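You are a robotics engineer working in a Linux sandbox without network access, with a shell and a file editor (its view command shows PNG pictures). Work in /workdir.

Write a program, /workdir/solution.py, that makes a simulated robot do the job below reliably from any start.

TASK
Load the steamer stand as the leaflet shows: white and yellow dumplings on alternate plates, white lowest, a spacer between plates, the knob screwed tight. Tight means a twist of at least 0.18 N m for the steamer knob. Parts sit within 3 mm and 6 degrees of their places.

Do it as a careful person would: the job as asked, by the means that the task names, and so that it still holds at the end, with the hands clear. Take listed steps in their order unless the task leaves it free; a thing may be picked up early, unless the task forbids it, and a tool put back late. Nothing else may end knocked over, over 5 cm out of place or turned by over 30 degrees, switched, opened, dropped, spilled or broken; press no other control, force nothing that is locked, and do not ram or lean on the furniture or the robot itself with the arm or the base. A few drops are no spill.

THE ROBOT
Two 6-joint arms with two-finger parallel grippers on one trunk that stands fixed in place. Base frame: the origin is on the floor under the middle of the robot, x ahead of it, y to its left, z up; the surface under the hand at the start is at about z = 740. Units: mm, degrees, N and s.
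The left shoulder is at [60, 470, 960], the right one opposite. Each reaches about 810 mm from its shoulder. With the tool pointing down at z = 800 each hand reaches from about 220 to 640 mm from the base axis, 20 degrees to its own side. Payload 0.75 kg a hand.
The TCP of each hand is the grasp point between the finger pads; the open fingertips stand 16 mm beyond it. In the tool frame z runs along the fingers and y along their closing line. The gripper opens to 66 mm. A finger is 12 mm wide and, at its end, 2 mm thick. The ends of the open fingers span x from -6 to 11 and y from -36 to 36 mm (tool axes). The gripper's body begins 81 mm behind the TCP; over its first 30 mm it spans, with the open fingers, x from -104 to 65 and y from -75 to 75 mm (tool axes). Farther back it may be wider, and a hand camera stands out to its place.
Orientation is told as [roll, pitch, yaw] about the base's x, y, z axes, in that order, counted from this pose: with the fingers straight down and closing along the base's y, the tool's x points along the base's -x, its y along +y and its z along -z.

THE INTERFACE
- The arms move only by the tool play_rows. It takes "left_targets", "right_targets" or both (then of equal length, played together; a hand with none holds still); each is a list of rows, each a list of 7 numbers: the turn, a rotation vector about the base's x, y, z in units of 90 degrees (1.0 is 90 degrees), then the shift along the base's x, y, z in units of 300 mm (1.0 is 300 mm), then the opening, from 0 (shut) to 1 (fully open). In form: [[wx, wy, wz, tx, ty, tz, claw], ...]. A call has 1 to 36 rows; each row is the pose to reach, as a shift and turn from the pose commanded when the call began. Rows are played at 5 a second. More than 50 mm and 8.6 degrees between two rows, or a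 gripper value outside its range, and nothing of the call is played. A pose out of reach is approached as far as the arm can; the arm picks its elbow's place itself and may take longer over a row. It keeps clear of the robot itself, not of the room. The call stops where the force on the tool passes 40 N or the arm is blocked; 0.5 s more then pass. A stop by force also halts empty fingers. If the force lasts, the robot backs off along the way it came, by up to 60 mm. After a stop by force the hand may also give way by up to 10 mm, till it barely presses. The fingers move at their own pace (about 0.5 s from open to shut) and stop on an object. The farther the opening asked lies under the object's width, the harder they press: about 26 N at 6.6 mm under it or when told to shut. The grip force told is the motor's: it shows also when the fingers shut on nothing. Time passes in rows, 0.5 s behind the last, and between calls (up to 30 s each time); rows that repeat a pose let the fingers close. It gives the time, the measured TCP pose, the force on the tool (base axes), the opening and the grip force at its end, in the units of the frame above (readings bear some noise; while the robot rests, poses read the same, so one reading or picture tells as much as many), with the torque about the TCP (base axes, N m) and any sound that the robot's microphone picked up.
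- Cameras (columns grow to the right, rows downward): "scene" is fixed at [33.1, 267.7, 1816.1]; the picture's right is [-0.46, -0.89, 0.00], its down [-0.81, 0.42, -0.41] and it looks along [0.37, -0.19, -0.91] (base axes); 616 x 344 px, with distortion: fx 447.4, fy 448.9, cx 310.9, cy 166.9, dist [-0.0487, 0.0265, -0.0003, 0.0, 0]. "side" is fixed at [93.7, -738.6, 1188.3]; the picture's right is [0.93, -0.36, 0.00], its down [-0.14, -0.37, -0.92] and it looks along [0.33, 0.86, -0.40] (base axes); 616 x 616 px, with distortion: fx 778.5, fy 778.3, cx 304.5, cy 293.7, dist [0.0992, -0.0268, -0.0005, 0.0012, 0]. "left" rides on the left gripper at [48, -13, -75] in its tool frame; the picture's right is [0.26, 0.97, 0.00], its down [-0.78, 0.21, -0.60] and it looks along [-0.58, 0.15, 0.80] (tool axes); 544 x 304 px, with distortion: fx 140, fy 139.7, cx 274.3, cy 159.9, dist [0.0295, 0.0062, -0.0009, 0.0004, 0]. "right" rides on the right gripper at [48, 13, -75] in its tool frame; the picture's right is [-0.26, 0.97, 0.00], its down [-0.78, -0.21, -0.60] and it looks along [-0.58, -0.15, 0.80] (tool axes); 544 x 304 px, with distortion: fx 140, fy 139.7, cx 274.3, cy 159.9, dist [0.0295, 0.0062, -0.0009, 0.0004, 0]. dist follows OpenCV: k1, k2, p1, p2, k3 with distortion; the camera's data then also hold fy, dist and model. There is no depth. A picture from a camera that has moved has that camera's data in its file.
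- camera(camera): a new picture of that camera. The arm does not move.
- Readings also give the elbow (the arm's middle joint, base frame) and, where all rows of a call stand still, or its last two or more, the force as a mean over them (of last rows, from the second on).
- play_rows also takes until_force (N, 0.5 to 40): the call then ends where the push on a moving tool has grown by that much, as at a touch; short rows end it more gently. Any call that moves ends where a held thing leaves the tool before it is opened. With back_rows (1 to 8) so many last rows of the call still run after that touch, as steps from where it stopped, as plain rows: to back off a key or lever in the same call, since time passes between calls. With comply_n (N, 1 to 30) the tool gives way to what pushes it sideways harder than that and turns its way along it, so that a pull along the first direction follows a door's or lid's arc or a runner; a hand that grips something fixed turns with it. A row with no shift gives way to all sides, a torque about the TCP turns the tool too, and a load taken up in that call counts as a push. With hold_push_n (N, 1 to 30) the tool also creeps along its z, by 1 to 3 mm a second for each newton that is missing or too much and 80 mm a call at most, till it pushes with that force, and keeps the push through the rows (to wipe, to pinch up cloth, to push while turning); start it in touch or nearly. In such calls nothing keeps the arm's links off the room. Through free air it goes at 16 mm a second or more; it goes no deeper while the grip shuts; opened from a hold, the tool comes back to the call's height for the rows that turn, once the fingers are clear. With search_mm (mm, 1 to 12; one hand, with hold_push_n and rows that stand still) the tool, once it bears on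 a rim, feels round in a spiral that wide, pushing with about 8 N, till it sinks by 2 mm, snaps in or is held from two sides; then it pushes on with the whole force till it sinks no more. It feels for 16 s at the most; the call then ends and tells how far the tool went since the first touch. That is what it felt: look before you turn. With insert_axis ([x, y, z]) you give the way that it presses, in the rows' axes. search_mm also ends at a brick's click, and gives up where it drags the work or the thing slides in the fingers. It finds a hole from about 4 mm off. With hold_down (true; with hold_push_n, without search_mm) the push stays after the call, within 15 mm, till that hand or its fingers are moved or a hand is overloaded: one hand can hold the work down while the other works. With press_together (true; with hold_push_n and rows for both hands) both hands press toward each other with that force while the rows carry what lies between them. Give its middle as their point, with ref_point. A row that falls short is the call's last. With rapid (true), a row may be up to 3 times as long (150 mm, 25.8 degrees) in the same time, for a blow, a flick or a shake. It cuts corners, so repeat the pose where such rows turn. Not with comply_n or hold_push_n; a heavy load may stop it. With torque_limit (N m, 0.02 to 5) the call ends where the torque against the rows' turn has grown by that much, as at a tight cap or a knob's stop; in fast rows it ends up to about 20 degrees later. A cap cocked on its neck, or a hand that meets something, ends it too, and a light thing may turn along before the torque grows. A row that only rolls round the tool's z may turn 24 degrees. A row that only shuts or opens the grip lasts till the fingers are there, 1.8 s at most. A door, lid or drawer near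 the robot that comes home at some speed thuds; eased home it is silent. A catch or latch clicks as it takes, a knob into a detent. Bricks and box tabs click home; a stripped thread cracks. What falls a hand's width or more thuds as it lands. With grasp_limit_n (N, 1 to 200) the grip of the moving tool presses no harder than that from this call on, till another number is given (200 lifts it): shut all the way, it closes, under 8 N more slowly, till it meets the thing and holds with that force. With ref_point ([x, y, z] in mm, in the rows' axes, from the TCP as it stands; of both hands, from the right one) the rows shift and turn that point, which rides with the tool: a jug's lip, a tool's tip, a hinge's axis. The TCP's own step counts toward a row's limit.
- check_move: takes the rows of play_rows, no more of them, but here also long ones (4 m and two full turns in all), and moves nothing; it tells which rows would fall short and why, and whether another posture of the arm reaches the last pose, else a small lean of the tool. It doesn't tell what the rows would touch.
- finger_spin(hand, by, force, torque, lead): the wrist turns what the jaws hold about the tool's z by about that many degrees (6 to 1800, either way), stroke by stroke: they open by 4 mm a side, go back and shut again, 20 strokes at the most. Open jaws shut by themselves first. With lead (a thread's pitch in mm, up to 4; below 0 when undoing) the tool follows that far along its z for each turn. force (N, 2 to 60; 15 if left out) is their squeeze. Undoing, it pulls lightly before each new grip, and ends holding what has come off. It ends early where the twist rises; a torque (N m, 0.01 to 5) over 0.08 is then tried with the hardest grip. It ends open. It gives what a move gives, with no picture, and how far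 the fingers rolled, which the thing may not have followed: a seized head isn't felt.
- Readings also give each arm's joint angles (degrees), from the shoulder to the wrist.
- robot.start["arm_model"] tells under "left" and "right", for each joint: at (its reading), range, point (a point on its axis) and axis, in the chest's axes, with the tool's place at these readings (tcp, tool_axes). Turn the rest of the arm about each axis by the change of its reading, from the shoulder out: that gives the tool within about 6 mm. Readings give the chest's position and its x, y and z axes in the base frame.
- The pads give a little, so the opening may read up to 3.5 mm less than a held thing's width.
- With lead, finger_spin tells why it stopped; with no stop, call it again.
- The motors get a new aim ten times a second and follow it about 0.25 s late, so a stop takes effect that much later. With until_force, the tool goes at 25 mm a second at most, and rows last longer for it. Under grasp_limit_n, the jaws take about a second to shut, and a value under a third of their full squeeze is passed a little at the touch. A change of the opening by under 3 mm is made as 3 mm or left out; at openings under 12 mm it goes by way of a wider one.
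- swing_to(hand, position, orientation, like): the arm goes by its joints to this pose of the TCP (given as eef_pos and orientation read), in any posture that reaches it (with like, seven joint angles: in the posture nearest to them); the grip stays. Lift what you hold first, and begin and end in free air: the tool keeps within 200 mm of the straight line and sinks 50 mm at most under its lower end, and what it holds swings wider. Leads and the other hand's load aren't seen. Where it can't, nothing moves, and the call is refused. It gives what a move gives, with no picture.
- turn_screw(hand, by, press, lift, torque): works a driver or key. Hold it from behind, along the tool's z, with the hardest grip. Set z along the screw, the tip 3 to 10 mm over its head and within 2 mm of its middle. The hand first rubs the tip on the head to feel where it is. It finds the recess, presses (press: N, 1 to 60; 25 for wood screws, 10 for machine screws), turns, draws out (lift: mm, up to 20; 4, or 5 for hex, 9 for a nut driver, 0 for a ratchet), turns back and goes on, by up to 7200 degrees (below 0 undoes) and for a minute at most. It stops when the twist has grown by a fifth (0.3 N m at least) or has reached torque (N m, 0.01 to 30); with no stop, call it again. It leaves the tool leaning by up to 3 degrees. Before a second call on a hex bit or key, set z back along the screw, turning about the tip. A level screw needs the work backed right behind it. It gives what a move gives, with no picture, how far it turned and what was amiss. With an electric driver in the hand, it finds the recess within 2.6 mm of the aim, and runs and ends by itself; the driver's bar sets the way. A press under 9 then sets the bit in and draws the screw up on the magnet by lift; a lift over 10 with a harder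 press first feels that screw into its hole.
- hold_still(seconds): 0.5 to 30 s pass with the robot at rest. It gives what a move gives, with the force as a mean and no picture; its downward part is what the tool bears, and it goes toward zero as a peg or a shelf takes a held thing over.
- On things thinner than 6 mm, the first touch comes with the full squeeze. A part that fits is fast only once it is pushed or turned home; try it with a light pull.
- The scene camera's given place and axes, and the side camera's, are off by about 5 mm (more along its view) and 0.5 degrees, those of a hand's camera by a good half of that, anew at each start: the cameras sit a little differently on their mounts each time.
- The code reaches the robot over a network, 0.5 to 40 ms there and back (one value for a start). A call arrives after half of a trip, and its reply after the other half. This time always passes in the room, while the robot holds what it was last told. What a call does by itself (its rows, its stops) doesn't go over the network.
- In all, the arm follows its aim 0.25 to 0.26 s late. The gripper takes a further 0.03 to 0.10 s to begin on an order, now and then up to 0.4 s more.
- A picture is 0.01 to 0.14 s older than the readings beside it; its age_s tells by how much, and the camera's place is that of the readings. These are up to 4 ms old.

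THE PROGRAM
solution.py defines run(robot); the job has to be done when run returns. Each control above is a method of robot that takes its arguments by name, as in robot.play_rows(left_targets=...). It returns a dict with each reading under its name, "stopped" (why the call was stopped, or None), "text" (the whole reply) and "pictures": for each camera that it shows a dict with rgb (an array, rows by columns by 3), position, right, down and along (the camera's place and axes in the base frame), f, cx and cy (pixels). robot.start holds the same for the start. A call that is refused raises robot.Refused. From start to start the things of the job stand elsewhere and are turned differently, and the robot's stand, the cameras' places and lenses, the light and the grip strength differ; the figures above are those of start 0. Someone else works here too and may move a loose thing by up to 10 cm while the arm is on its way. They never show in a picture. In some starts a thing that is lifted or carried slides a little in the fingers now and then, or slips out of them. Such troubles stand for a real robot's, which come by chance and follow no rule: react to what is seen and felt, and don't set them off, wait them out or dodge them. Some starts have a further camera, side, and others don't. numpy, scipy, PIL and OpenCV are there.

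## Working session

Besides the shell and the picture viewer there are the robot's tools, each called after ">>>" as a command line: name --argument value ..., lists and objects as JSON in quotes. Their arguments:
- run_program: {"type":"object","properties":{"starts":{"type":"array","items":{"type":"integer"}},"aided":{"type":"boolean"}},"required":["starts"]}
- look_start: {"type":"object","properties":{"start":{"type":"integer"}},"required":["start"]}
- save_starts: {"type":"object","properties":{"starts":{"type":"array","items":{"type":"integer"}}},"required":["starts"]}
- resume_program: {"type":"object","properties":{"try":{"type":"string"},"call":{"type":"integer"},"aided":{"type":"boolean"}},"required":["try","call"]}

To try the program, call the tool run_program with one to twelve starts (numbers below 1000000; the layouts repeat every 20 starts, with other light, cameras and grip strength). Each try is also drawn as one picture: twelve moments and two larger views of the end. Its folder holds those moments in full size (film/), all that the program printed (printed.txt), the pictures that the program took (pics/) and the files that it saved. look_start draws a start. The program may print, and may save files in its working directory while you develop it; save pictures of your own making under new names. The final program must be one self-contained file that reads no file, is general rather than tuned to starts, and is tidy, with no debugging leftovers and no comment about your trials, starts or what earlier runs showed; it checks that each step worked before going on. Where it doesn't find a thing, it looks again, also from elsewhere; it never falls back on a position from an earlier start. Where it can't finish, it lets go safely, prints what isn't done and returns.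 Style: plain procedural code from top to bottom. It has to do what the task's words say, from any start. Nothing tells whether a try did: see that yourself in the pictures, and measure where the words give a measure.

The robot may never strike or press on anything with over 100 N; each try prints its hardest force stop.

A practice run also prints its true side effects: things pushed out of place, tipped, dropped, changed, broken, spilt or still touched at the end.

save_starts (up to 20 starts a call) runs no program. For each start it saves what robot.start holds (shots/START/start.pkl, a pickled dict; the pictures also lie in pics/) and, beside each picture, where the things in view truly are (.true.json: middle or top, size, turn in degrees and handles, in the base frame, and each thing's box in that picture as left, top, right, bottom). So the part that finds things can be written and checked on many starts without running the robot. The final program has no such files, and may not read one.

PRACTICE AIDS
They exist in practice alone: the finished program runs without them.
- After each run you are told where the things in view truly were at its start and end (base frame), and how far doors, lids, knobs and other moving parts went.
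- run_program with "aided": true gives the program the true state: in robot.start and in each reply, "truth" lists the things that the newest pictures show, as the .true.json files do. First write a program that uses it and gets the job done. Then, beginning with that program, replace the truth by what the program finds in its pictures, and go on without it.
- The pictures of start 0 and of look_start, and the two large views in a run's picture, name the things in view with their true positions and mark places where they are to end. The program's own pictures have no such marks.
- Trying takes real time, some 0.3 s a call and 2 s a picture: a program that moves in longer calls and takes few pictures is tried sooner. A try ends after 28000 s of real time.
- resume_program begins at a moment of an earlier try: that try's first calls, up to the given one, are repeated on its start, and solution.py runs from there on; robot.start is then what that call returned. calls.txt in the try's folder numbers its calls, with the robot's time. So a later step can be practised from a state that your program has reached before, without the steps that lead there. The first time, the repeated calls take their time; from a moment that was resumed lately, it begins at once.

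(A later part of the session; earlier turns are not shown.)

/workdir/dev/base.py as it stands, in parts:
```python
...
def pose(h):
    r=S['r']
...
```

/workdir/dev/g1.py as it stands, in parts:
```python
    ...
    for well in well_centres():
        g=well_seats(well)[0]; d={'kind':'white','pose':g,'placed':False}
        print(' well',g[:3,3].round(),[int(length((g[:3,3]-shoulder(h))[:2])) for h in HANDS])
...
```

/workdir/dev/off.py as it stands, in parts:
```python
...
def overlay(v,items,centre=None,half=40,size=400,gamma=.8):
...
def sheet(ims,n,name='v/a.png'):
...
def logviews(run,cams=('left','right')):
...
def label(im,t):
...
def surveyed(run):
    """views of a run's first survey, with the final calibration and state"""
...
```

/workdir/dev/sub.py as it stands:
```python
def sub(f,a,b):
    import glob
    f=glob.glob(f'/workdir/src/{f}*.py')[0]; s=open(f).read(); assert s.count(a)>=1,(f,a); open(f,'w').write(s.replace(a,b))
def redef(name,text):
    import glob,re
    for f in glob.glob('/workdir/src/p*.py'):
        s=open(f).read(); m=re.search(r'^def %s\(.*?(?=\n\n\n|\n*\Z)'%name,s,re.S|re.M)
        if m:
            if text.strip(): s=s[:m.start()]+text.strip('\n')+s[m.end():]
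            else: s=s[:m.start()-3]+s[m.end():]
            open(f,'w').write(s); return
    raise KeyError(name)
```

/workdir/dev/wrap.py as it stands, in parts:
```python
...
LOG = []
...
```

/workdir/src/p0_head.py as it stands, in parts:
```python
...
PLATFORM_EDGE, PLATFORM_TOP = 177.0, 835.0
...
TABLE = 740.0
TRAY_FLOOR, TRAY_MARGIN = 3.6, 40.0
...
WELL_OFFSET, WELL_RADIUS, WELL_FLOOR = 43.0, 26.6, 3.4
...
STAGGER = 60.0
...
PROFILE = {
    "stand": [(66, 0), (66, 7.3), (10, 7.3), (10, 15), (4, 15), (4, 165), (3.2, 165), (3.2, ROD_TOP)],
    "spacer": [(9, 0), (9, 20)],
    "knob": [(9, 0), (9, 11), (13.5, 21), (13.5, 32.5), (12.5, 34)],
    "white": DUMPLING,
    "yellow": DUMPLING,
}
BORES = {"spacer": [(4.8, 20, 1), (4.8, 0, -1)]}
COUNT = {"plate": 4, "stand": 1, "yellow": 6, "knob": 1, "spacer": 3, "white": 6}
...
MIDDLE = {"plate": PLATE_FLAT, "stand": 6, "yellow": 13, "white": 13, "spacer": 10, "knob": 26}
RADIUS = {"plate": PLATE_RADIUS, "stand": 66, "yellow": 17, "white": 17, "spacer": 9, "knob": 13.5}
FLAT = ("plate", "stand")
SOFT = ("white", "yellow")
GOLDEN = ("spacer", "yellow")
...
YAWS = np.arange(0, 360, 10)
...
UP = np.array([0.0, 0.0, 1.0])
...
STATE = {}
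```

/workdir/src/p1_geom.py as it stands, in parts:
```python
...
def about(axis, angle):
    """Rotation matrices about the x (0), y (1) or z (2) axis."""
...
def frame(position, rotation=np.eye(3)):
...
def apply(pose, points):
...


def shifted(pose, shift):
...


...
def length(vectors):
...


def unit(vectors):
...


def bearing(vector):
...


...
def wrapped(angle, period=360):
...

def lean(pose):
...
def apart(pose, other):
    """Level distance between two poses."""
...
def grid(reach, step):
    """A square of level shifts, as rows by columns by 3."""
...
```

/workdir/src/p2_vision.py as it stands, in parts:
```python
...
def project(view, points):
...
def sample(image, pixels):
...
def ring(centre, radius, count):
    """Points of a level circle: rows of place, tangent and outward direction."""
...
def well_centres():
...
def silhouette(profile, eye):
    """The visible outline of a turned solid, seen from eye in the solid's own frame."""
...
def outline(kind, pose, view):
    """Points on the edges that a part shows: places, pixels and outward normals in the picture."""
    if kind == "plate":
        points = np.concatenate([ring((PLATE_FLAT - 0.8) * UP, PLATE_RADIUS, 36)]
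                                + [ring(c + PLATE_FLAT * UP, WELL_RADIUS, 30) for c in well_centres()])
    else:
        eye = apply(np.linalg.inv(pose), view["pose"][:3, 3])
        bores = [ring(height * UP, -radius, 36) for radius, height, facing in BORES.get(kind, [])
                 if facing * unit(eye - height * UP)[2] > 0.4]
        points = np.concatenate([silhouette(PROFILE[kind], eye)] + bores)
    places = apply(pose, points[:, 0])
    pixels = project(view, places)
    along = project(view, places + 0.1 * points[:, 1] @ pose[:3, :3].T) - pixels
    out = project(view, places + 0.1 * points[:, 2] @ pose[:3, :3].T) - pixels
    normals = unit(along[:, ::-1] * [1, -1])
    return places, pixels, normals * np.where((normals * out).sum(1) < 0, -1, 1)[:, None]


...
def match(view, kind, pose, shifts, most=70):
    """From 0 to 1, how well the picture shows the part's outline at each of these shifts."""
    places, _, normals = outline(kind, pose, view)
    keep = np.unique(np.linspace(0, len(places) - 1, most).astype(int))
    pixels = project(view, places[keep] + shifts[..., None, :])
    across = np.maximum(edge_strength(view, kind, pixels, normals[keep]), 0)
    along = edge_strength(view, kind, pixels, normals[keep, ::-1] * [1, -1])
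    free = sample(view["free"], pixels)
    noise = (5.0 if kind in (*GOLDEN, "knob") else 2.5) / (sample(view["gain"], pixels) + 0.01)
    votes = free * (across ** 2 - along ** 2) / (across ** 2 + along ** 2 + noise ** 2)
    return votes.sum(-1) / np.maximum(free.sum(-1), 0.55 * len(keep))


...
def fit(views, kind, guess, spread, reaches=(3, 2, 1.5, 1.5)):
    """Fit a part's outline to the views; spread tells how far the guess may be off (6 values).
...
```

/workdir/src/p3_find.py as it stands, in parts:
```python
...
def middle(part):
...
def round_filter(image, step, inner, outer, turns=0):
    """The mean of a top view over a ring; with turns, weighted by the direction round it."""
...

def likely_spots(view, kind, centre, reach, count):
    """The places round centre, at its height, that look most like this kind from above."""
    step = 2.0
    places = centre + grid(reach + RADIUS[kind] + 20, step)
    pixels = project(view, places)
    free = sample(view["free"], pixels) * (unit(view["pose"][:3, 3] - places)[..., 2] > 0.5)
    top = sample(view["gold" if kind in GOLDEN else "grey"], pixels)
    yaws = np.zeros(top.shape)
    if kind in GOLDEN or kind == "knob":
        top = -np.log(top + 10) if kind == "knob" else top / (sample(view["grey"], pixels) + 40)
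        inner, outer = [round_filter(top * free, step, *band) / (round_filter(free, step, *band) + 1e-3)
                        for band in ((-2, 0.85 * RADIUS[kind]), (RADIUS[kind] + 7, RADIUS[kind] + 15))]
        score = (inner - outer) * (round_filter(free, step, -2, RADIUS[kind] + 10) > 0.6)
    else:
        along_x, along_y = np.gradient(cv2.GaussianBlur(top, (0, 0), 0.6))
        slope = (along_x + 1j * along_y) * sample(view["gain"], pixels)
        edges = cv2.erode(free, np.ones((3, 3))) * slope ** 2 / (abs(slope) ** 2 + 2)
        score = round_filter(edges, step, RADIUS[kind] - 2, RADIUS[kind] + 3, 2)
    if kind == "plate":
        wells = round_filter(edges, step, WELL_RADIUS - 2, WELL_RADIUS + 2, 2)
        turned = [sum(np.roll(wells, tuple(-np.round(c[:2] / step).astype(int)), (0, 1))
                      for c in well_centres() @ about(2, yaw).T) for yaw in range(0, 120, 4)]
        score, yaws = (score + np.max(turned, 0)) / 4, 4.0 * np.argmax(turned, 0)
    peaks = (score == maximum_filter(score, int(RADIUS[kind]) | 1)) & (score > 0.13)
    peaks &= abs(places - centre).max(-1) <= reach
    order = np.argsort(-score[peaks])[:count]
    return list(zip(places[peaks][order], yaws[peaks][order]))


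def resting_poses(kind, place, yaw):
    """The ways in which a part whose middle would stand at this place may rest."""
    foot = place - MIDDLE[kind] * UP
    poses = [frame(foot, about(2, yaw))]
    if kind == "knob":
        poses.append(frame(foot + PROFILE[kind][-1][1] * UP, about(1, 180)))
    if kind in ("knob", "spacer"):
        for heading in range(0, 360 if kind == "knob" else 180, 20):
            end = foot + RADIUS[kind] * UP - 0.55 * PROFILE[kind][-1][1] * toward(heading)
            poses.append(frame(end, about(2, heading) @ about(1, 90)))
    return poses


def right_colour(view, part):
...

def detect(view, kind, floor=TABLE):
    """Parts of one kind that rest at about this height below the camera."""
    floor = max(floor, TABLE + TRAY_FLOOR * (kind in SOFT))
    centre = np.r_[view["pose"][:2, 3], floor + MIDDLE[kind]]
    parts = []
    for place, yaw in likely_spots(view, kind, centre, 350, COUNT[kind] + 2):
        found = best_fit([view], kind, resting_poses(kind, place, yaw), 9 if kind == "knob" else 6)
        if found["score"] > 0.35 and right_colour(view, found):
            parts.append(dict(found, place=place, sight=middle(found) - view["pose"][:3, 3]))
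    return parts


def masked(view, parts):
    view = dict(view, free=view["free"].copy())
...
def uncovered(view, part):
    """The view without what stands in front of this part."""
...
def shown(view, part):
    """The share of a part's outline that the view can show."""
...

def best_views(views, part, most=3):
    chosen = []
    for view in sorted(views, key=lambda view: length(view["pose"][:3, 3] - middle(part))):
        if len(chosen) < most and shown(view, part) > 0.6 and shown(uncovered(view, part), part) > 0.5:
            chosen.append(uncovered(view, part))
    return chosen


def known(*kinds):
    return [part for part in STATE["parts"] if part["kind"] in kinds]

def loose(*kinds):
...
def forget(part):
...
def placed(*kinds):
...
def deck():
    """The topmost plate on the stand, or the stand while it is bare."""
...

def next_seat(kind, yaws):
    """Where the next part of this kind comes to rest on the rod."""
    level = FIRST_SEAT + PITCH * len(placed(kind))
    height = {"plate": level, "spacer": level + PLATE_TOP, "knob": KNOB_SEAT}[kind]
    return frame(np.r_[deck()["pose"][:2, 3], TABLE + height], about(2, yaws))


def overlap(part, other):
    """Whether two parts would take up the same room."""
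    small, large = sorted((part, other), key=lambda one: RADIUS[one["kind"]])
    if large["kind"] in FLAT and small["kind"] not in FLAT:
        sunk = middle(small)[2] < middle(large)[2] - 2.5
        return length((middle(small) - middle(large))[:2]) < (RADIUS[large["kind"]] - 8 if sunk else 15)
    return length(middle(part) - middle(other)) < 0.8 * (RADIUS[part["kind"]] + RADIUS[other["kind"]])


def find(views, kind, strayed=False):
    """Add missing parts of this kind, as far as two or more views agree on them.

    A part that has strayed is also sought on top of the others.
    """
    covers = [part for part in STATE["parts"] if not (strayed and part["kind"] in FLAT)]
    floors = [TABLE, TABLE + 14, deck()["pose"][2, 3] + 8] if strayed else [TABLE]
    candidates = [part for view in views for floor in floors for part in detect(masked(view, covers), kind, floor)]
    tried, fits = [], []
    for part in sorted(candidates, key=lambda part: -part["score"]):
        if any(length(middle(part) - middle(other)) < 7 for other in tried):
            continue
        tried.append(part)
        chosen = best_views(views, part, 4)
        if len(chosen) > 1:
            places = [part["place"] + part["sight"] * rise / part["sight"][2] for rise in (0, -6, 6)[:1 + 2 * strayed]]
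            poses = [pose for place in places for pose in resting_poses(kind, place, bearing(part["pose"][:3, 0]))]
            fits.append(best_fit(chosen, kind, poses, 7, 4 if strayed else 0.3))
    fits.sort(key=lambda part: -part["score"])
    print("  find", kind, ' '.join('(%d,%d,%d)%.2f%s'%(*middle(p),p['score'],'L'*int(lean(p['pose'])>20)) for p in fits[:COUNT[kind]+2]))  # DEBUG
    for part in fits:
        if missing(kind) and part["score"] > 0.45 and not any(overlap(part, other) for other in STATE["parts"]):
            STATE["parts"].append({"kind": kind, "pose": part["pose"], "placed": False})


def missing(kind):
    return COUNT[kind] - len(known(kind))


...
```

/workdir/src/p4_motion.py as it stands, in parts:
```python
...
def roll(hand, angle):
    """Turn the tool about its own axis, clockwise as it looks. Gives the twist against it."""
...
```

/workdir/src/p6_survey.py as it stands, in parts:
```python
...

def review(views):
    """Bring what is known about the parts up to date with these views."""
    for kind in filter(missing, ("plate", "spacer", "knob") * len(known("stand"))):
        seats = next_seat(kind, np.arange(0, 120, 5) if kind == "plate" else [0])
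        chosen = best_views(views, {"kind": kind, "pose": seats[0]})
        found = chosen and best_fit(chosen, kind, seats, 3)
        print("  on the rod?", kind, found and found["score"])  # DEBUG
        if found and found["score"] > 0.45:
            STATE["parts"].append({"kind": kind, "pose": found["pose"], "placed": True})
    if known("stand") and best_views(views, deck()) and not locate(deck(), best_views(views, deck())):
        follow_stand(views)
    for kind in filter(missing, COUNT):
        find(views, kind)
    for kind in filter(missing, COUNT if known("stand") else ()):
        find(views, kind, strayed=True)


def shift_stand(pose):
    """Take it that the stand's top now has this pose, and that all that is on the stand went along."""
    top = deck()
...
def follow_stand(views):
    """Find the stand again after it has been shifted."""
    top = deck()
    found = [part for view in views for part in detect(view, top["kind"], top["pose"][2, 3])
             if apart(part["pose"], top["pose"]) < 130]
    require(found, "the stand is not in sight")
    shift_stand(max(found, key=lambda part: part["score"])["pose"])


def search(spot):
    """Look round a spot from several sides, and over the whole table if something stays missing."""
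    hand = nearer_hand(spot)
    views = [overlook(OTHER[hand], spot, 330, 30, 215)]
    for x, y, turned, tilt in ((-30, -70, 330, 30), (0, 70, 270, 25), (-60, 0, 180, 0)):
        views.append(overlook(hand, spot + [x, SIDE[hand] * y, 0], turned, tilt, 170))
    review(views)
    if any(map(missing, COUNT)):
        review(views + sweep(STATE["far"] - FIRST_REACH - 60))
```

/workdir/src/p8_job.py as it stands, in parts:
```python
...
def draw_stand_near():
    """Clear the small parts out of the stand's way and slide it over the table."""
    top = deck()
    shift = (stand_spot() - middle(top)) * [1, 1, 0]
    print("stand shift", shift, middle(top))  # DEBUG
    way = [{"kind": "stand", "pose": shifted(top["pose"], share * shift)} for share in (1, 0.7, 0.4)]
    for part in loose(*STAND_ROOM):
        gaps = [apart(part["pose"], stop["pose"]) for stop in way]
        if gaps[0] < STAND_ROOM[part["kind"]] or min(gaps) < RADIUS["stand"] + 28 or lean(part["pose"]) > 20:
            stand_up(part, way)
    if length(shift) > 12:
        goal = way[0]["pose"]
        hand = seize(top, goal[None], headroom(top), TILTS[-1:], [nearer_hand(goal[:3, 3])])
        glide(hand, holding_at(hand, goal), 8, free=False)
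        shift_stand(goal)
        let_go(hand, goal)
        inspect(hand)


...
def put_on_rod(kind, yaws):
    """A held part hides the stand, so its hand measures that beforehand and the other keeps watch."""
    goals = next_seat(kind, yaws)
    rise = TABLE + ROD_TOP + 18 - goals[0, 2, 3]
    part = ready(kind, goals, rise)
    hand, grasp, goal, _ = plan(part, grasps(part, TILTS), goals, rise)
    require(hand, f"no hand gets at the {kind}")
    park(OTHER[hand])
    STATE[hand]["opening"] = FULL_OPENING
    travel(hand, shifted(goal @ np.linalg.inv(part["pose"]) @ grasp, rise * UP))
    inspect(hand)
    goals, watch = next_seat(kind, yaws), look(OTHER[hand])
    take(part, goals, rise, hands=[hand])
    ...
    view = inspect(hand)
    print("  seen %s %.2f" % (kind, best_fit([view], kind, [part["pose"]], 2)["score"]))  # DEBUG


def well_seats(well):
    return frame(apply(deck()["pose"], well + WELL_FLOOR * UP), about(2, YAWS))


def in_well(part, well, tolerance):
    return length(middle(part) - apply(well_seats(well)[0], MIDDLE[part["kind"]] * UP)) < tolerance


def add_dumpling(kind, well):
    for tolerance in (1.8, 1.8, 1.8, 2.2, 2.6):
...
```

View /workdir/v/a.png

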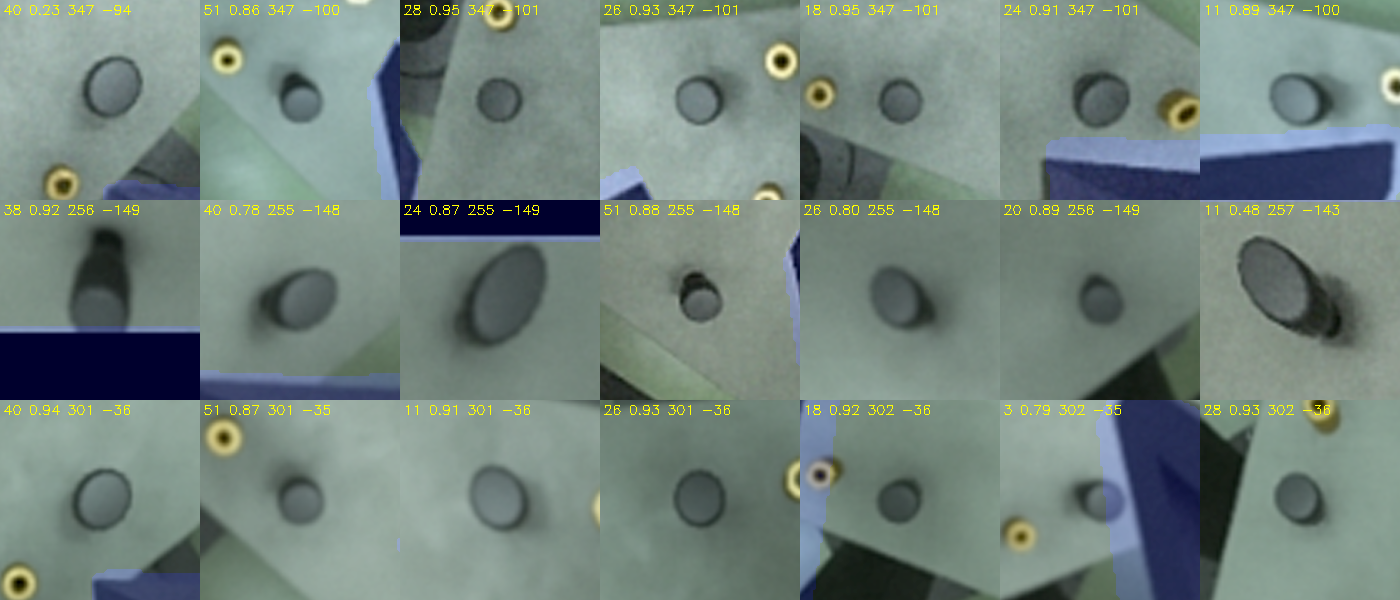

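```bash
cd /workdir && cp -r src /tmp/src_021 && python - <<'E'
import sys; sys.path.insert(0,'dev')
from sub import *
sub('p0','BORES = {"spacer": [(4.8, 20, 1), (4.8, 0, -1)]}',
'''# Further round edges: radius (below 0 for a bore), height, and whether they face up or down.
RIMS = {"spacer": [(-4.8, 20, 1), (-4.8, 0, -1)], "white": [(10, 0, -1)], "yellow": [(10, 0, -1)]}
TUMBLED = (70, 95, 125, 145)
RESTING_LEANS = {"spacer": (90,), "knob": (90, 180), "white": TUMBLED, "yellow": TUMBLED}''')
sub('p2','''        bores = [ring(height * UP, -radius, 36) for radius, height, facing in BORES.get(kind, [])
                 if facing * unit(eye - height * UP)[2] > 0.4]
        points = np.concatenate([silhouette(PROFILE[kind], eye)] + bores)''',
'''        rims = [ring(height * UP, radius, 36) for radius, height, facing in RIMS.get(kind, [])
                if facing * unit(eye - height * UP)[2] > (0.4 if radius < 0 else 0.7)]
        points = np.concatenate([silhouette(PROFILE[kind], eye)] + rims)''')
redef('likely_spots','''
def likely_spots(view, kind, centre, reach, count):
    """The places round centre, at its height, that look most like this kind from above."""
    step = 2.0
    places = centre + grid(reach + RADIUS[kind] + 20, step)
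    pixels = project(view, places)
    free = sample(view["free"], pixels) * (unit(view["pose"][:3, 3] - places)[..., 2] > 0.5)
    top = sample(view["gold" if kind in GOLDEN else "grey"], pixels)
    score, yaws = np.zeros((2,) + top.shape)
    if kind in GOLDEN or kind == "knob":
        hue = -np.log(top + 10) / 2 if kind == "knob" else top / (sample(view["grey"], pixels) + 40)
        inner, outer = [round_filter(hue * free, step, *band) / (round_filter(free, step, *band) + 1e-3)
                        for band in ((-2, 0.85 * RADIUS[kind]), (RADIUS[kind] + 7, RADIUS[kind] + 15))]
        score += (inner - outer) * (round_filter(free, step, -2, RADIUS[kind] + 10) > 0.6)
    if kind not in GOLDEN:
        along_x, along_y = np.gradient(cv2.GaussianBlur(top, (0, 0), 0.6))
        slope = (along_x + 1j * along_y) * sample(view["gain"], pixels)
        edges = cv2.erode(free, np.ones((3, 3))) * slope ** 2 / (abs(slope) ** 2 + 2)
        score += round_filter(edges, step, RADIUS[kind] - 2, RADIUS[kind] + 3, 2)
    if kind == "plate":
        wells = round_filter(edges, step, WELL_RADIUS - 2, WELL_RADIUS + 2, 2)
        turned = [sum(np.roll(wells, tuple(-np.round(c[:2] / step).astype(int)), (0, 1))
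                      for c in well_centres() @ about(2, yaw).T) for yaw in range(0, 120, 4)]
        score, yaws = (score + np.max(turned, 0)) / 4, 4.0 * np.argmax(turned, 0)
    peaks = (score == maximum_filter(score, int(RADIUS[kind]) | 1)) & (score > 0.13)
    peaks &= abs(places - centre).max(-1) <= reach
    order = np.argsort(-score[peaks])[:count]
    return list(zip(places[peaks][order], yaws[peaks][order]))
''')
redef('resting_poses','''
def resting(kind, spot, axes):
    """The poses with these axes in which a part rests on a level spot."""
    radii, heights = np.transpose(PROFILE.get(kind, [(0, 0)]))
    axis = axes[..., 2]
    lowest = (heights * axis[..., 2:] - radii * length(axis[..., :2])[..., None]).min(-1, keepdims=True)
    return frame(spot - heights[-1] / 2 * axis * [1, 1, 0] - lowest * UP, axes)


def footing(part):
    """The spot on which a part rests."""
    return part["pose"][:3, 3] - resting(part["kind"], np.zeros(3), part["pose"][:3, :3])[:3, 3]


def ways_to_rest(kind, yaw=0.0):
    """The axes of a part that stands upright, and of one that has fallen over in any way."""
    fallen = [about(2, heading) @ about(1, angle) for angle in RESTING_LEANS.get(kind, ())
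              for heading in range(0, 1 if angle == 180 else 180 if kind == "spacer" else 360, 20 + 10 * (kind in SOFT))]
    return np.array([about(2, yaw)] + fallen)
''')
redef('best_fit','''
def best_fit(views, kind, poses, reach, askew=False):
    """Search round each of these poses and fit the first and the best ones; gives a fit with its score.

    A part that lies askew on other things may be at any height and lean.
    """
    pixel = length(views[0]["pose"][:3, 3] - poses[0][:3, 3]) / views[0]["focal"][0]
    shifts = grid(reach, np.clip(pixel, 1.0, 1.5)).reshape(-1, 3)
    scores = np.array([sum(match(view, kind, pose, shifts) for view in views) for pose in poses])
    fits = []
    for k in {0, *np.argsort(-scores.max(1))[:3]}:
        fallen = lean(poses[k]) > 20
        turns = [12 * askew, 12 * askew, 8 * (kind == "plate" or fallen)]
        found = fit(views, kind, shifted(poses[k], shifts[scores[k].argmax()]),
                    [4, 4, 4 if askew else 0.3, *turns], (2, 1.5, 1.5))
        found["score"] = np.mean([match(view, kind, found["pose"], np.zeros(3), 200) for view in views])
        fits.append((found["score"] + 0.3 * found["share"] - 0.08 * fallen, k, found))
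    return max(fits)[2]
''')
redef('detect','''
def detect(view, kind, floor=TABLE):
    """Parts of one kind that rest at about this height below the camera."""
    floor = max(floor, TABLE + TRAY_FLOOR * (kind in SOFT))
    centre = np.r_[view["pose"][:2, 3], floor + MIDDLE[kind]]
    parts = []
    for place, yaw in likely_spots(view, kind, centre, 350, max(COUNT[kind] + 2, 5)):
        axes = ways_to_rest(kind, yaw)[:1 if kind in SOFT else None]
        found = best_fit([view], kind, resting(kind, place - MIDDLE[kind] * UP, axes), 8)
        if found["score"] > 0.35 and right_colour(view, found):
            parts.append(dict(found, sight=middle(found) - view["pose"][:3, 3]))
    return parts
''')
redef('find','''
def find(views, kind, strayed=False):
    """Add missing parts of this kind, as far as two or more views agree on them.

    A part that has strayed is also sought on top of the others.
    """
    covers = [part for part in STATE["parts"] if not (strayed and part["kind"] in FLAT)]
    floors = [TABLE, TABLE + 14, deck()["pose"][2, 3] + 9] if strayed else [TABLE]
    candidates = [part for view in views for floor in floors for part in detect(masked(view, covers), kind, floor)]
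    tried, fits = [], []
    for part in sorted(candidates, key=lambda part: -part["score"]):
        if any(length(middle(part) - middle(other)) < 5 for other in tried + fits):
            continue
        tried.append(part)
        chosen = best_views(views, part, 4)
        if len(chosen) > 1:
            axes = ways_to_rest(kind, bearing(part["pose"][:3, 0]))[:1 if kind in SOFT and not strayed else None]
            spots = footing(part) + np.outer([0, -6, 6] if strayed else [0], part["sight"] / part["sight"][2])
            poses = [pose for spot in spots for pose in resting(kind, spot, axes)]
            fits.append(best_fit(chosen, kind, poses, 8, strayed))
    fits.sort(key=lambda part: -part["score"])
    print("  find", kind, ' '.join('(%d,%d,%d)%.2f%s'%(*middle(p),p['score'],('L%d' % lean(p['pose']))*int(lean(p['pose'])>3)) for p in fits[:missing(kind)+2]))  # DEBUG
    for part in fits:
        if missing(kind) and part["score"] > 0.45 and not any(overlap(part, other) for other in STATE["parts"]):
            if lean(part["pose"]) < 20:
                part["pose"] = frame(middle(part) - MIDDLE[kind] * UP, about(2, bearing(part["pose"][:3, 0])))
            STATE["parts"].append({"kind": kind, "pose": part["pose"], "placed": False})
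''')
E
cat > dev/g2.py <<'E'
import sys,time; sys.path.insert(0,'dev')
exec(open('dev/off.py').read())
for run in sys.argv[1:]:
    V=surveyed(run); t=time.time(); print(run)
    STATE['parts']=known(*FLAT,'yellow')
    for k in ('knob','spacer','white'): find(V[14:],k)
    for k in filter(missing,COUNT): print(' again',end=''); find(V,k)
    print('  t %.0f'%(time.time()-t),[k for k in COUNT if missing(k)])
E
(python dev/g2.py 022_start{8,12,18,7,14} > /tmp/a.txt &  python dev/g2.py 021_start{29,37,30,21,22} > /tmp/b.txt; wait; cat /tmp/a.txt /tmp/b.txt | sed 's/,7[45][0-9])/)/g' | cut -c1-150)
```

```text
022_start8
  find knob (347,-100,765)0.91 (293,197)0.22L89 (202,-3,766)0.14
  find spacer (399,27)0.81 (417,-69)0.73 (329,-50)0.72 (866,-220)0.32L90 (800,-216)0.26L89
  find white (504,-202)0.77 (558,-221)0.69 (485,-256)0.68 (484,-255)0.64 (519,-328)0.57 (464,-309)0.53 (539,-271)0.52 (780,80)0.46
  t 33 []
022_start12
  find knob (301,-36,765)0.91 (780,85)0.21L180 (243,-158)0.21L90
  find spacer (320,100)0.73 (295,19)0.73 (363,49)0.73 (709,9)0.19L90
  find white (436,-210)0.67 (488,-310)0.66 (461,-260)0.64 (461,-260)0.64 (385,-236)0.63 (386,-236)0.63 (385,-236)0.63 (412,-292)0.59
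  t 35 []
022_start18
  find knob (255,-148,765)0.87 (466,-318)0.27L89 (457,-259)0.21L90
  find spacer (250,34)0.81 (325,-88)0.66 (356,-41)0.64 (732,-149)0.30L90 (731,-104)0.18L90
  find white (389,-220)0.69 (458,-325)0.64 (447,-213)0.61 (452,-268)0.57 (397,-277)0.56 (397,-277)0.56 (396,-337)0.47 (402,-333)0.45
  t 32 []
022_start7
  find knob (341,-62,765)0.92 (365,-281)0.20L89 (252,-174)0.20L90
  find spacer (379,113)0.82 (367,27)0.79 (308,86)0.75 (766,-69)0.29L90 (768,-29)0.24L90
  find white (339,-57)0.71 (395,-186)0.69 (349,-252)0.66 (349,-252)0.66 (411,-297)0.66 (411,-297)0.64 (403,-241)0.59 (350,-310)0.58
  t 35 []
022_start14
  find knob (294,-41,765)0.90 (191,202)0.24L90 (192,-22,765)0.20
  find spacer (305,59)0.81 (249,-19)0.81 (264,58)0.79 (675,-30)0.25L89 (783,-109)0.13
  find white (410,-221)0.76 (386,-273)0.68 (386,-273)0.68 (461,-243)0.63 (413,-345)0.54 (437,-292)0.51 (360,-323)0.46 (355,-323)0.30
  t 30 []
021_start29
  find knob (267,-148)0.91L89 (267,-147)0.36L90 (190,-16,765)0.21
  find spacer (243,18)0.75 (310,-20)0.71 (339,-146)0.56 (674,-113)0.34L90 (638,-88)0.32L90
  find white (418,-268)0.80 (363,-256)0.74 (396,-377)0.58 (407,-320)0.57 (352,-313)0.55 (352,-313)0.55 (340,-369)0.41 (185,-216)0.22
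 again  find white (418,-268)0.89 (352,-315)0.75 (340,-369)0.64
  t 46 []
021_start37
  find knob (366,-109,765)0.90 (530,-261)0.29L89 (538,-207)0.19L89
  find spacer (357,13)0.78 (451,17)0.70 (459,-72)0.51 (807,-82)0.19L90 (840,-103)0.13
  find white (533,-270)0.59 (532,-159)0.56 (473,-158)0.56 (533,-159)0.56 (470,-276)0.47 (532,-212)0.42 (477,-217)0.42 (473,-215)0.41
 again  find white (479,-217)0.58 (478,-218)0.50 (364,-100)0.49 (532,-213)0.47
  t 48 []
021_start30
  find knob (386,-39)0.89L89 (386,-39)0.89L89 (216,385)0.34L89
  find spacer (438,125)0.81 (366,99)0.80 (337,165)0.76 (819,-73)0.20L90 (816,-35)0.16L90
  find white (498,-116)0.62 (487,-174)0.61 (553,-126)0.56 (543,-180)0.55 (388,-29)0.53 (476,-229)0.51 (532,-237)0.50 (761,-78)0.28
  t 31 []
021_start21
  find knob (288,-60)0.91L89 (287,-60)0.90L90 (287,-60)0.90L90
  find spacer (269,63)0.82 (316,-4)0.81 (261,22)0.78 (652,34)0.21L89 (731,-56)0.12
  find white (376,-200)0.70 (328,-264)0.69 (382,-255)0.65 (382,-255)0.63 (321,-205)0.61 (321,-205)0.61 (389,-312)0.61 (328,-323)0.58
  t 32 []
021_start22
  find knob (329,-40)0.90L90 (329,-40)0.86L90 (328,-39)0.36L90
  find spacer (353,76)0.86 (279,110)0.74 (279,110)0.74 (388,-90)0.73 (761,-113)0.27L90
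  find white (340,-233)0.69 (346,-173)0.67 (346,-173)0.67 (402,-181)0.65 (388,-294)0.63 (333,-289)0.62 (341,-233)0.62 (397,-235)0.58
  t 33 []
```

```bash
cd /workdir && python - <<'E'
import sys; sys.path.insert(0,'dev')
from sub import *
redef('best_views','''
def best_views(views, part, most=3):
    """The nearest and steepest views that show a part."""
    sights = np.array([view["pose"][:3, 3] for view in views]) - middle(part)
    chosen = []
    for view in [views[k] for k in np.argsort(-unit(sights)[:, 2] ** 2 / length(sights))]:
        if len(chosen) < most and shown(view, part) > 0.6 and shown(uncovered(view, part), part) > 0.5:
            chosen.append(uncovered(view, part))
    return chosen
''')
sub('p3','''        if found["score"] > 0.35 and right_colour(view, found):''','''        if found["score"] > 0.35 and right_colour(view, found):''')
E
(python dev/g2.py 022_start{8,18,14} > /tmp/a.txt &  python dev/g2.py 021_start{29,37,30} > /tmp/b.txt; wait; cat /tmp/a.txt /tmp/b.txt | sed 's/,7[45][0-9])/)/g' | cut -c1-150)
```

```text
022_start8
  find knob (347,-100,765)0.91 (293,197)0.22L89 (202,-3,766)0.14
  find spacer (399,27)0.81 (417,-69)0.73 (329,-50)0.72 (866,-220)0.32L90 (800,-216)0.26L89
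  find white (504,-202)0.77 (558,-221)0.69 (485,-256)0.68 (484,-255)0.64 (519,-328)0.57 (464,-309)0.53 (539,-271)0.52 (780,80)0.46
  t 30 []
022_start18
  find knob (255,-148,765)0.87 (466,-318)0.27L89 (457,-259)0.21L90
  find spacer (250,34)0.81 (326,-88)0.67 (356,-41)0.64 (732,-149)0.30L90 (731,-104)0.18L90
  find white (389,-220)0.69 (458,-325)0.64 (447,-213)0.61 (452,-268)0.57 (398,-277)0.57 (398,-277)0.57 (396,-337)0.47 (402,-333)0.45
  t 33 []
022_start14
  find knob (294,-41,765)0.90 (191,202)0.24L90 (192,-22,765)0.20
  find spacer (249,-19)0.81 (305,58)0.79 (264,58)0.75 (675,-30)0.25L89 (783,-109)0.13
  find white (410,-221)0.76 (386,-273)0.68 (386,-273)0.68 (461,-243)0.63 (413,-345)0.54 (437,-292)0.51 (360,-323)0.46 (188,-202)0.30
  t 29 []
021_start29
  find knob (267,-148)0.90L89 (267,-146)0.35L90 (190,-16,765)0.21
  find spacer (243,18)0.75 (310,-20)0.71 (339,-146)0.56 (674,-113)0.34L90 (638,-88)0.32L90
  find white (418,-268)0.80 (363,-256)0.74 (396,-377)0.58 (407,-320)0.57 (352,-313)0.52 (352,-313)0.52 (340,-369)0.41 (185,-216)0.22
 again  find white (418,-268)0.89 (352,-315)0.75 (340,-368)0.71
  t 46 []
021_start37
  find knob (366,-109,765)0.90 (530,-261)0.29L89 (538,-207)0.19L89
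  find spacer (357,13)0.78 (452,17)0.61 (461,-71)0.54 (807,-82)0.19L90 (840,-103)0.13
  find white (533,-270)0.59 (532,-159)0.56 (473,-158)0.56 (533,-159)0.56 (470,-276)0.47 (532,-212)0.42 (477,-217)0.42 (473,-215)0.41
 again  find white (478,-217)0.52 (364,-100)0.49 (532,-213)0.49 (533,-212)0.48
  t 46 []
021_start30
  find knob (386,-39)0.89L89 (386,-39)0.89L89 (216,385)0.34L89
  find spacer (439,125)0.81 (366,99)0.80 (337,165)0.76 (819,-73)0.20L90 (816,-35)0.16L90
  find white (498,-116)0.62 (487,-174)0.61 (553,-126)0.56 (543,-180)0.55 (388,-29)0.53 (476,-229)0.51 (532,-237)0.50 (761,-78)0.28
  t 32 []
```

```bash
cd /workdir && python - <<'E'
exec(open('dev/off.py').read())
ims=[]
for run,p in (('021_start37',(533,-212)),('022_start14',(360,-323)),('022_start18',(402,-333))):
    V=surveyed(run); part=min(known('white'),key=lambda q:length(q['pose'][:2,3]-p))
    for v in best_views(V,part,6):
        f=best_fit([v],'white',[part['pose']],5)
        ims.append(label(overlay(v,[('white',f['pose'])][:0],project(v,middle(f)),40,230,1.3),'%d %.2f %d %d'%(v['call'],f['score'],*f['pose'][:2,3])))
sheet(ims,6)
E
```

```text
(no output)
```

View /workdir/v/a.png

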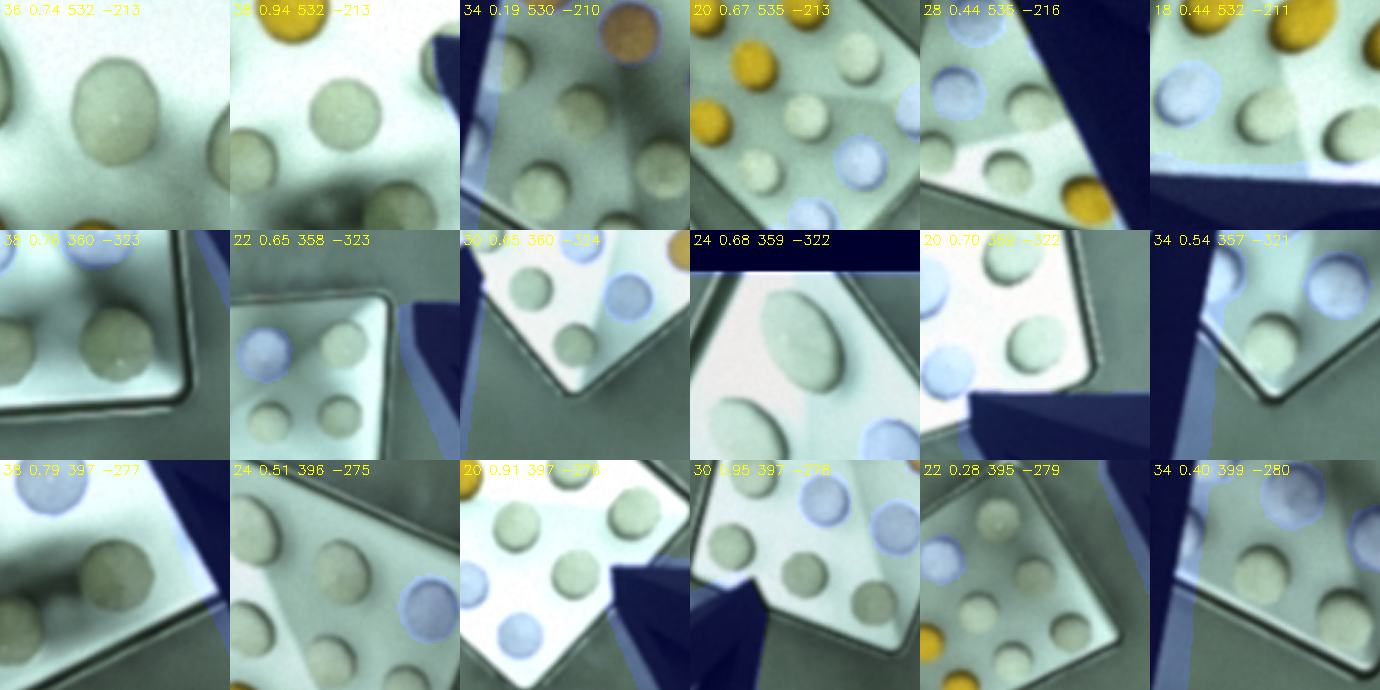

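```bash
cd /workdir && cat > dev/g3.py <<'E'
import sys
exec(open('dev/off.py').read())
def mk(k):
    def edge_strength(view, kind, pixels, normals):
        g,c=[sample(view[n], pixels - 0.7 * normals) - sample(view[n], pixels + 0.7 * normals) for n in ('grey','gold')]
        return abs(g)+k*c if k>=0 else np.hypot(g,k*np.maximum(c,0))
    return edge_strength
for run in sys.argv[1:]:
    V=surveyed(run); print(run,end=' ')
    sets=[(p,best_views(V,p,5)) for p in known('white')]
    for k in (0,1,2,4,-2,-4):
        edge_strength=mk(k); sc=[]; dv=[]; neg=[]
        for p,vs in sets:
            F=[best_fit([v],'white',[p['pose']],6) for v in vs]
            sc+=[f['score'] for f in F]; P=np.array([f['pose'][:2,3] for f in F]); dv+=list(length(P-np.median(P,0)))
            neg+=[best_fit([v],'white',[shifted(p['pose'],[20,20,0])],6)['score'] for v in vs[:2]]
        print('| %d: %.2f %.2f d%.1f n%.2f'%(k,np.mean(sc),np.percentile(sc,10),np.sqrt(np.mean(np.square(dv))),max(neg)),end=' ')
    print()
E
(python dev/g3.py 022_start{8,18,14,5,13} > /tmp/a.txt &  python dev/g3.py 021_start{29,37,30,20,21} > /tmp/b.txt; wait; cat /tmp/a.txt /tmp/b.txt )
```

```text
022_start8 | 0: 0.78 0.64 d2.3 n0.41 | 1: 0.84 0.75 d2.0 n0.34 | 2: 0.86 0.74 d2.0 n0.32 | 4: 0.83 0.72 d1.7 n0.25 | -2: 0.84 0.78 d2.1 n0.35 | -4: 0.88 0.82 d1.9 n0.42 
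022_start18 | 0: 0.77 0.50 d1.7 n0.28 | 1: 0.86 0.74 d1.7 n0.21 | 2: 0.89 0.79 d1.7 n0.24 | 4: 0.89 0.73 d1.7 n0.38 | -2: 0.86 0.75 d1.7 n0.29 | -4: 0.90 0.79 d1.6 n0.43 
022_start14 | 0: 0.73 0.55 d1.3 n0.25 | 1: 0.72 0.45 d1.4 n0.25 | 2: 0.66 0.26 d1.6 n0.29 | 4: 0.56 0.01 d4.1 n0.29 | -2: 0.81 0.72 d1.3 n0.24 | -4: 0.83 0.70 d1.2 n0.32 
022_start5 | 0: 0.79 0.59 d1.5 n0.27 | 1: 0.83 0.72 d1.2 n0.34 | 2: 0.79 0.51 d1.7 n0.42 | 4: 0.63 0.05 d2.6 n0.42 | -2: 0.86 0.73 d1.1 n0.44 | -4: 0.88 0.82 d1.1 n0.55 
022_start13 | 0: 0.77 0.47 d1.8 n0.37 | 1: 0.84 0.68 d1.5 n0.31 | 2: 0.86 0.76 d1.3 n0.36 | 4: 0.78 0.32 d1.5 n0.39 | -2: 0.85 0.74 d1.3 n0.36 | -4: 0.90 0.84 d1.2 n0.37 
021_start29 | 0: 0.78 0.54 d1.3 n0.38 | 1: 0.83 0.64 d1.2 n0.40 | 2: 0.84 0.65 d1.0 n0.40 | 4: 0.82 0.61 d1.0 n0.33 | -2: 0.83 0.65 d1.2 n0.36 | -4: 0.86 0.74 d0.9 n0.35 
021_start37 | 0: 0.64 0.38 d3.0 n0.40 | 1: 0.78 0.64 d2.2 n0.37 | 2: 0.86 0.76 d1.8 n0.36 | 4: 0.91 0.84 d1.7 n0.30 | -2: 0.80 0.66 d2.3 n0.38 | -4: 0.88 0.79 d1.9 n0.38 
021_start30 | 0: 0.66 0.48 d2.2 n0.35 | 1: 0.80 0.70 d1.6 n0.31 | 2: 0.84 0.70 d1.6 n0.28 | 4: 0.85 0.65 d1.4 n0.28 | -2: 0.81 0.71 d1.7 n0.32 | -4: 0.87 0.78 d1.5 n0.31 
021_start20 | 0: 0.79 0.59 d1.6 n0.36 | 1: 0.86 0.74 d1.4 n0.31 | 2: 0.88 0.81 d1.0 n0.26 | 4: 0.87 0.77 d1.0 n0.24 | -2: 0.86 0.78 d1.5 n0.31 | -4: 0.90 0.85 d1.1 n0.30 
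021_start21 | 0: 0.79 0.56 d1.5 n0.37 | 1: 0.87 0.76 d1.0 n0.29 | 2: 0.90 0.84 d1.0 n0.26 | 4: 0.90 0.77 d1.0 n0.44 | -2: 0.88 0.78 d1.0 n0.35 | -4: 0.92 0.85 d0.9 n0.42 
```

```bash
cd /workdir && python - <<'E'
import sys; sys.path.insert(0,'dev')
from sub import *
redef('edge_strength','''
def edge_strength(view, kind, pixels, normals):
    """How sharply the picture changes across these points, in the way that this kind would."""
    inner, outer = pixels - 0.7 * normals, pixels + 0.7 * normals
    channels = ["grey", "gold"] if kind == "white" else ["gold" if kind in GOLDEN else "grey"]
    steps = [sample(view[channel], inner) - sample(view[channel], outer) for channel in channels]
    if kind == "white":
        return np.hypot(steps[0], 4 * np.maximum(steps[1], 0))
    return steps[0] if kind in GOLDEN else -steps[0] if kind == "knob" else abs(steps[0])
''')
sub('p2','''noise = (5.0 if kind in (*GOLDEN, "knob") else 2.5)''','''noise = (2.5 if kind in FLAT else 5.0)''')
E
cat > dev/g4.py <<'E'
import sys,time
exec(open('dev/off.py').read())
run,a,b,kind=sys.argv[1],int(sys.argv[2]),int(sys.argv[3]),sys.argv[4]
L,V=logviews(run); V=[v for v in V if a<=v['call']<=b]; STATE.update(V[-1]['st']['full']); t=time.time()
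review(V); print('t',time.time()-t)
near=sorted(known(kind),key=lambda p:apart(p['pose'],STATE['parts'][-1]['pose']))[:2]
for p in near: print(middle(p),lean(p['pose']),bearing(p['pose'][:3,2]),p['placed'])
sheet([label(overlay(v,[(kind,p['pose']) for p in near],None,30,330),v['call']) for v in V[:4]],4)
E
(python dev/g2.py 022_start{8,18,14,5} 021_start37 | grep -v "knob\|spacer" > /tmp/a.txt &  python dev/g4.py 021_start22 340 357 yellow > /tmp/b.txt; wait; cat /tmp/a.txt /tmp/b.txt | sed 's/,7[45][0-9])/)/g' | cut -c1-150)
```

```text
022_start8
  find white (504,-202)0.79 (485,-256)0.78 (557,-220)0.76 (538,-272)0.76 (519,-326)0.75 (464,-309)0.66 (464,-309)0.66 (779,81)0.47
  t 32 []
022_start18
  find white (452,-268)0.84 (447,-213)0.84 (458,-325)0.81 (398,-277)0.80 (391,-218)0.78 (402,-333)0.74 (402,-333)0.71 (183,30)0.41
  t 28 []
022_start14
  find white (386,-273)0.80 (411,-220)0.79 (437,-295)0.75 (461,-243)0.73 (412,-346)0.72 (360,-324)0.64 (360,-324)0.64 (663,92)0.38
  t 31 []
022_start5
  find white (382,-272)0.82 (437,-272)0.82 (440,-216)0.81 (384,-212)0.80 (435,-328)0.75 (378,-328)0.68 (185,-37)0.37 (706,148)0.34
  t 27 []
021_start37
  find white (531,-158)0.82 (477,-217)0.78 (532,-213)0.77 (533,-270)0.74 (475,-157)0.74 (476,-273)0.70 (464,-148)0.13 (559,207)0.12
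  t 33 []
  locate -1 right plate [405.37 -55.18 791.57] [-0.05  0.54] yaw -74.1 score 0.87 share 0.77
  find yellow 
  find yellow (416,-79,822)0.65L125 (418,-102,805)0.61L13 (418,-102,806)0.45L9
t 19.645253658294678
[417.64 -97.75 807.7 ] 0.0 -79.41182708415383 True
[ 518.03 -190.95  756.58] 0.0 -44.76219109152499 False
```

View /workdir/v/a.png

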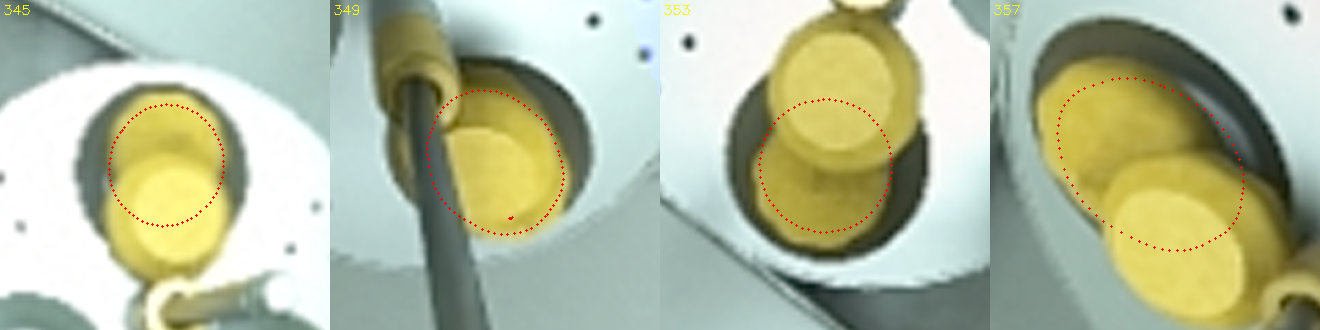

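```bash
cd /workdir && python - <<'E'
import sys; sys.path.insert(0,'dev')
from sub import *
sub('p0','TUMBLED = (70, 95, 125, 145)','TUMBLED = (42, 70, 95, 125, 150, 180)')
sub('p3','''< 0.8 * (RADIUS[part["kind"]] + RADIUS[other["kind"]])''','''< 0.65 * (RADIUS[part["kind"]] + RADIUS[other["kind"]])''')
sub('p3','''        if found["score"] > 0.35 and right_colour(view, found):''','''        if found["score"] > 0.35 and right_colour(view, found) and PLATFORM_EDGE < place[0]:''')
redef('locate','''
def locate(part, views):
    """Measure a resting part anew; all that is on the stand moves with its top plate."""
    kind, before = part["kind"], part["pose"]
    yaws = [0, -5, 5, -10, 10, -15, 15, -20, 20] if kind == "plate" else [0]
    views = [uncovered(view, part) for view in views]
    found = best_fit(views, kind, before @ frame([0, 0, 0], about(2, yaws)), 8)
    if kind not in FLAT and (lean(before) > 20 or found["score"] < 0.7):
        found = best_fit(views, kind, [before, *resting(kind, footing(part), ways_to_rest(kind))], 9)
    print("  locate", len(LOG) - 1, views[0]["hand"], kind, found["pose"][:3, 3], (found["pose"] - before)[:2, 3], "yaw %.1f score %.2f share %.2f" % (bearing(found["pose"][:3, 0]), found["score"], found["share"]), ("lean %d" % lean(found["pose"])) * int(lean(found["pose"]) > 3))  # DEBUG
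    if found["score"] + 0.3 * found["share"] < 0.53 or kind in SOFT and not right_colour(views[0], found):
        return False
    if part is deck():
        shift_stand(found["pose"], on_deck())
    part["pose"] = shifted(found["pose"], (footing(part) - footing(found)) * UP)
    return True
''')
redef('shift_stand','')
sub('p3','''def next_seat(''','''def on_deck():
    """The parts that rest on the top of the stand."""
    top = deck()
    return [part for part in STATE["parts"] if middle(part)[2] > middle(top)[2]
            and length((middle(part) - middle(top))[:2]) < RADIUS[top["kind"]]]


def shift_stand(pose, turning):
    """Take it that the stand's top now has this pose. All on the stand went along, and these parts turned too."""
    top = deck()
    before, after = [frame(p[:3, 3] * [1, 1, 0], about(2, bearing(p[:3, 0]))) for p in (top["pose"], pose)]
    for part in STATE["parts"]:
        if any(part is other for other in [top, *turning]):
            part["pose"] = after @ np.linalg.inv(before) @ part["pose"]
        elif part["placed"] or part["kind"] == "stand":
            part["pose"] = shifted(part["pose"], (after - before)[:3, 3])


def next_seat(''')
sub('p6','''shift_stand(max(found, key=lambda part: part["score"])["pose"])''','''pose = max(found, key=lambda part: part["score"])["pose"]
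    yaw = bearing(top["pose"][:3, 0])
    yaw += wrapped(bearing(pose[:3, 0]) - yaw, 2 * STAGGER)
    shift_stand(frame(pose[:3, 3], about(2, yaw)), placed(*COUNT) + on_deck())''')
sub('p8','shift_stand(goal)','shift_stand(goal, on_deck())')
redef('well_seats','')
redef('in_well','')
sub('p3','''def overlap(''','''def well_seats(well):
    return frame(apply(deck()["pose"], well + WELL_FLOOR * UP), about(2, YAWS))


def in_well(part, well, tolerance):
    return length((part["pose"] - well_seats(well)[0])[:3, 3]) < tolerance and lean(part["pose"]) < 20


def overlap(''')
sub('p6','''        follow_stand(views)
''','''        follow_stand(views)
    filling = [part for part in placed(*SOFT) if middle(part)[2] > middle(deck())[2]]
    for part in loose("plate", *RESTING_LEANS) + filling:
        chosen = length(middle(part) - spot) < 150 and best_views(views, part)
        if chosen and len(chosen) > 1 and not locate(part, chosen):
            forget(part)
    for part in filling:
        part["placed"] = any(in_well(part, well, 2.2) for well in well_centres())
''')
sub('p6','''def review(views):
    """Bring what is known about the parts up to date with these views."""''','''def review(views, spot):
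    """Bring what is known about the parts up to date with these views, above all round this spot."""''')
sub('p6','    review(views)\n','    review(views, spot)\n')
sub('p6','FIRST_REACH - 60))','FIRST_REACH - 60), spot)')
E
sed -i 's/review(V);/review(V,middle(STATE["busy"]));/' dev/g4.py;  python dev/g4.py 021_start22 340 357 yellow
```

```text
  locate -1 right plate [405.37 -55.18 791.57] [-0.05  0.54] yaw -74.1 score 0.87 share 0.77 
  locate -1 right yellow [ 418.44 -101.42  794.42] [ 0.71 -3.69] yaw 10.2 score 0.55 share 0.59 
  find yellow 
  find yellow (414,-79,825)0.72L36
t 11.104241847991943
[414.63 -79.17 825.27] 36.25647264728957 117.7804310563811 False
[ 418.44 -101.42  807.7 ] 0.0 -80.24826594818035 False
```

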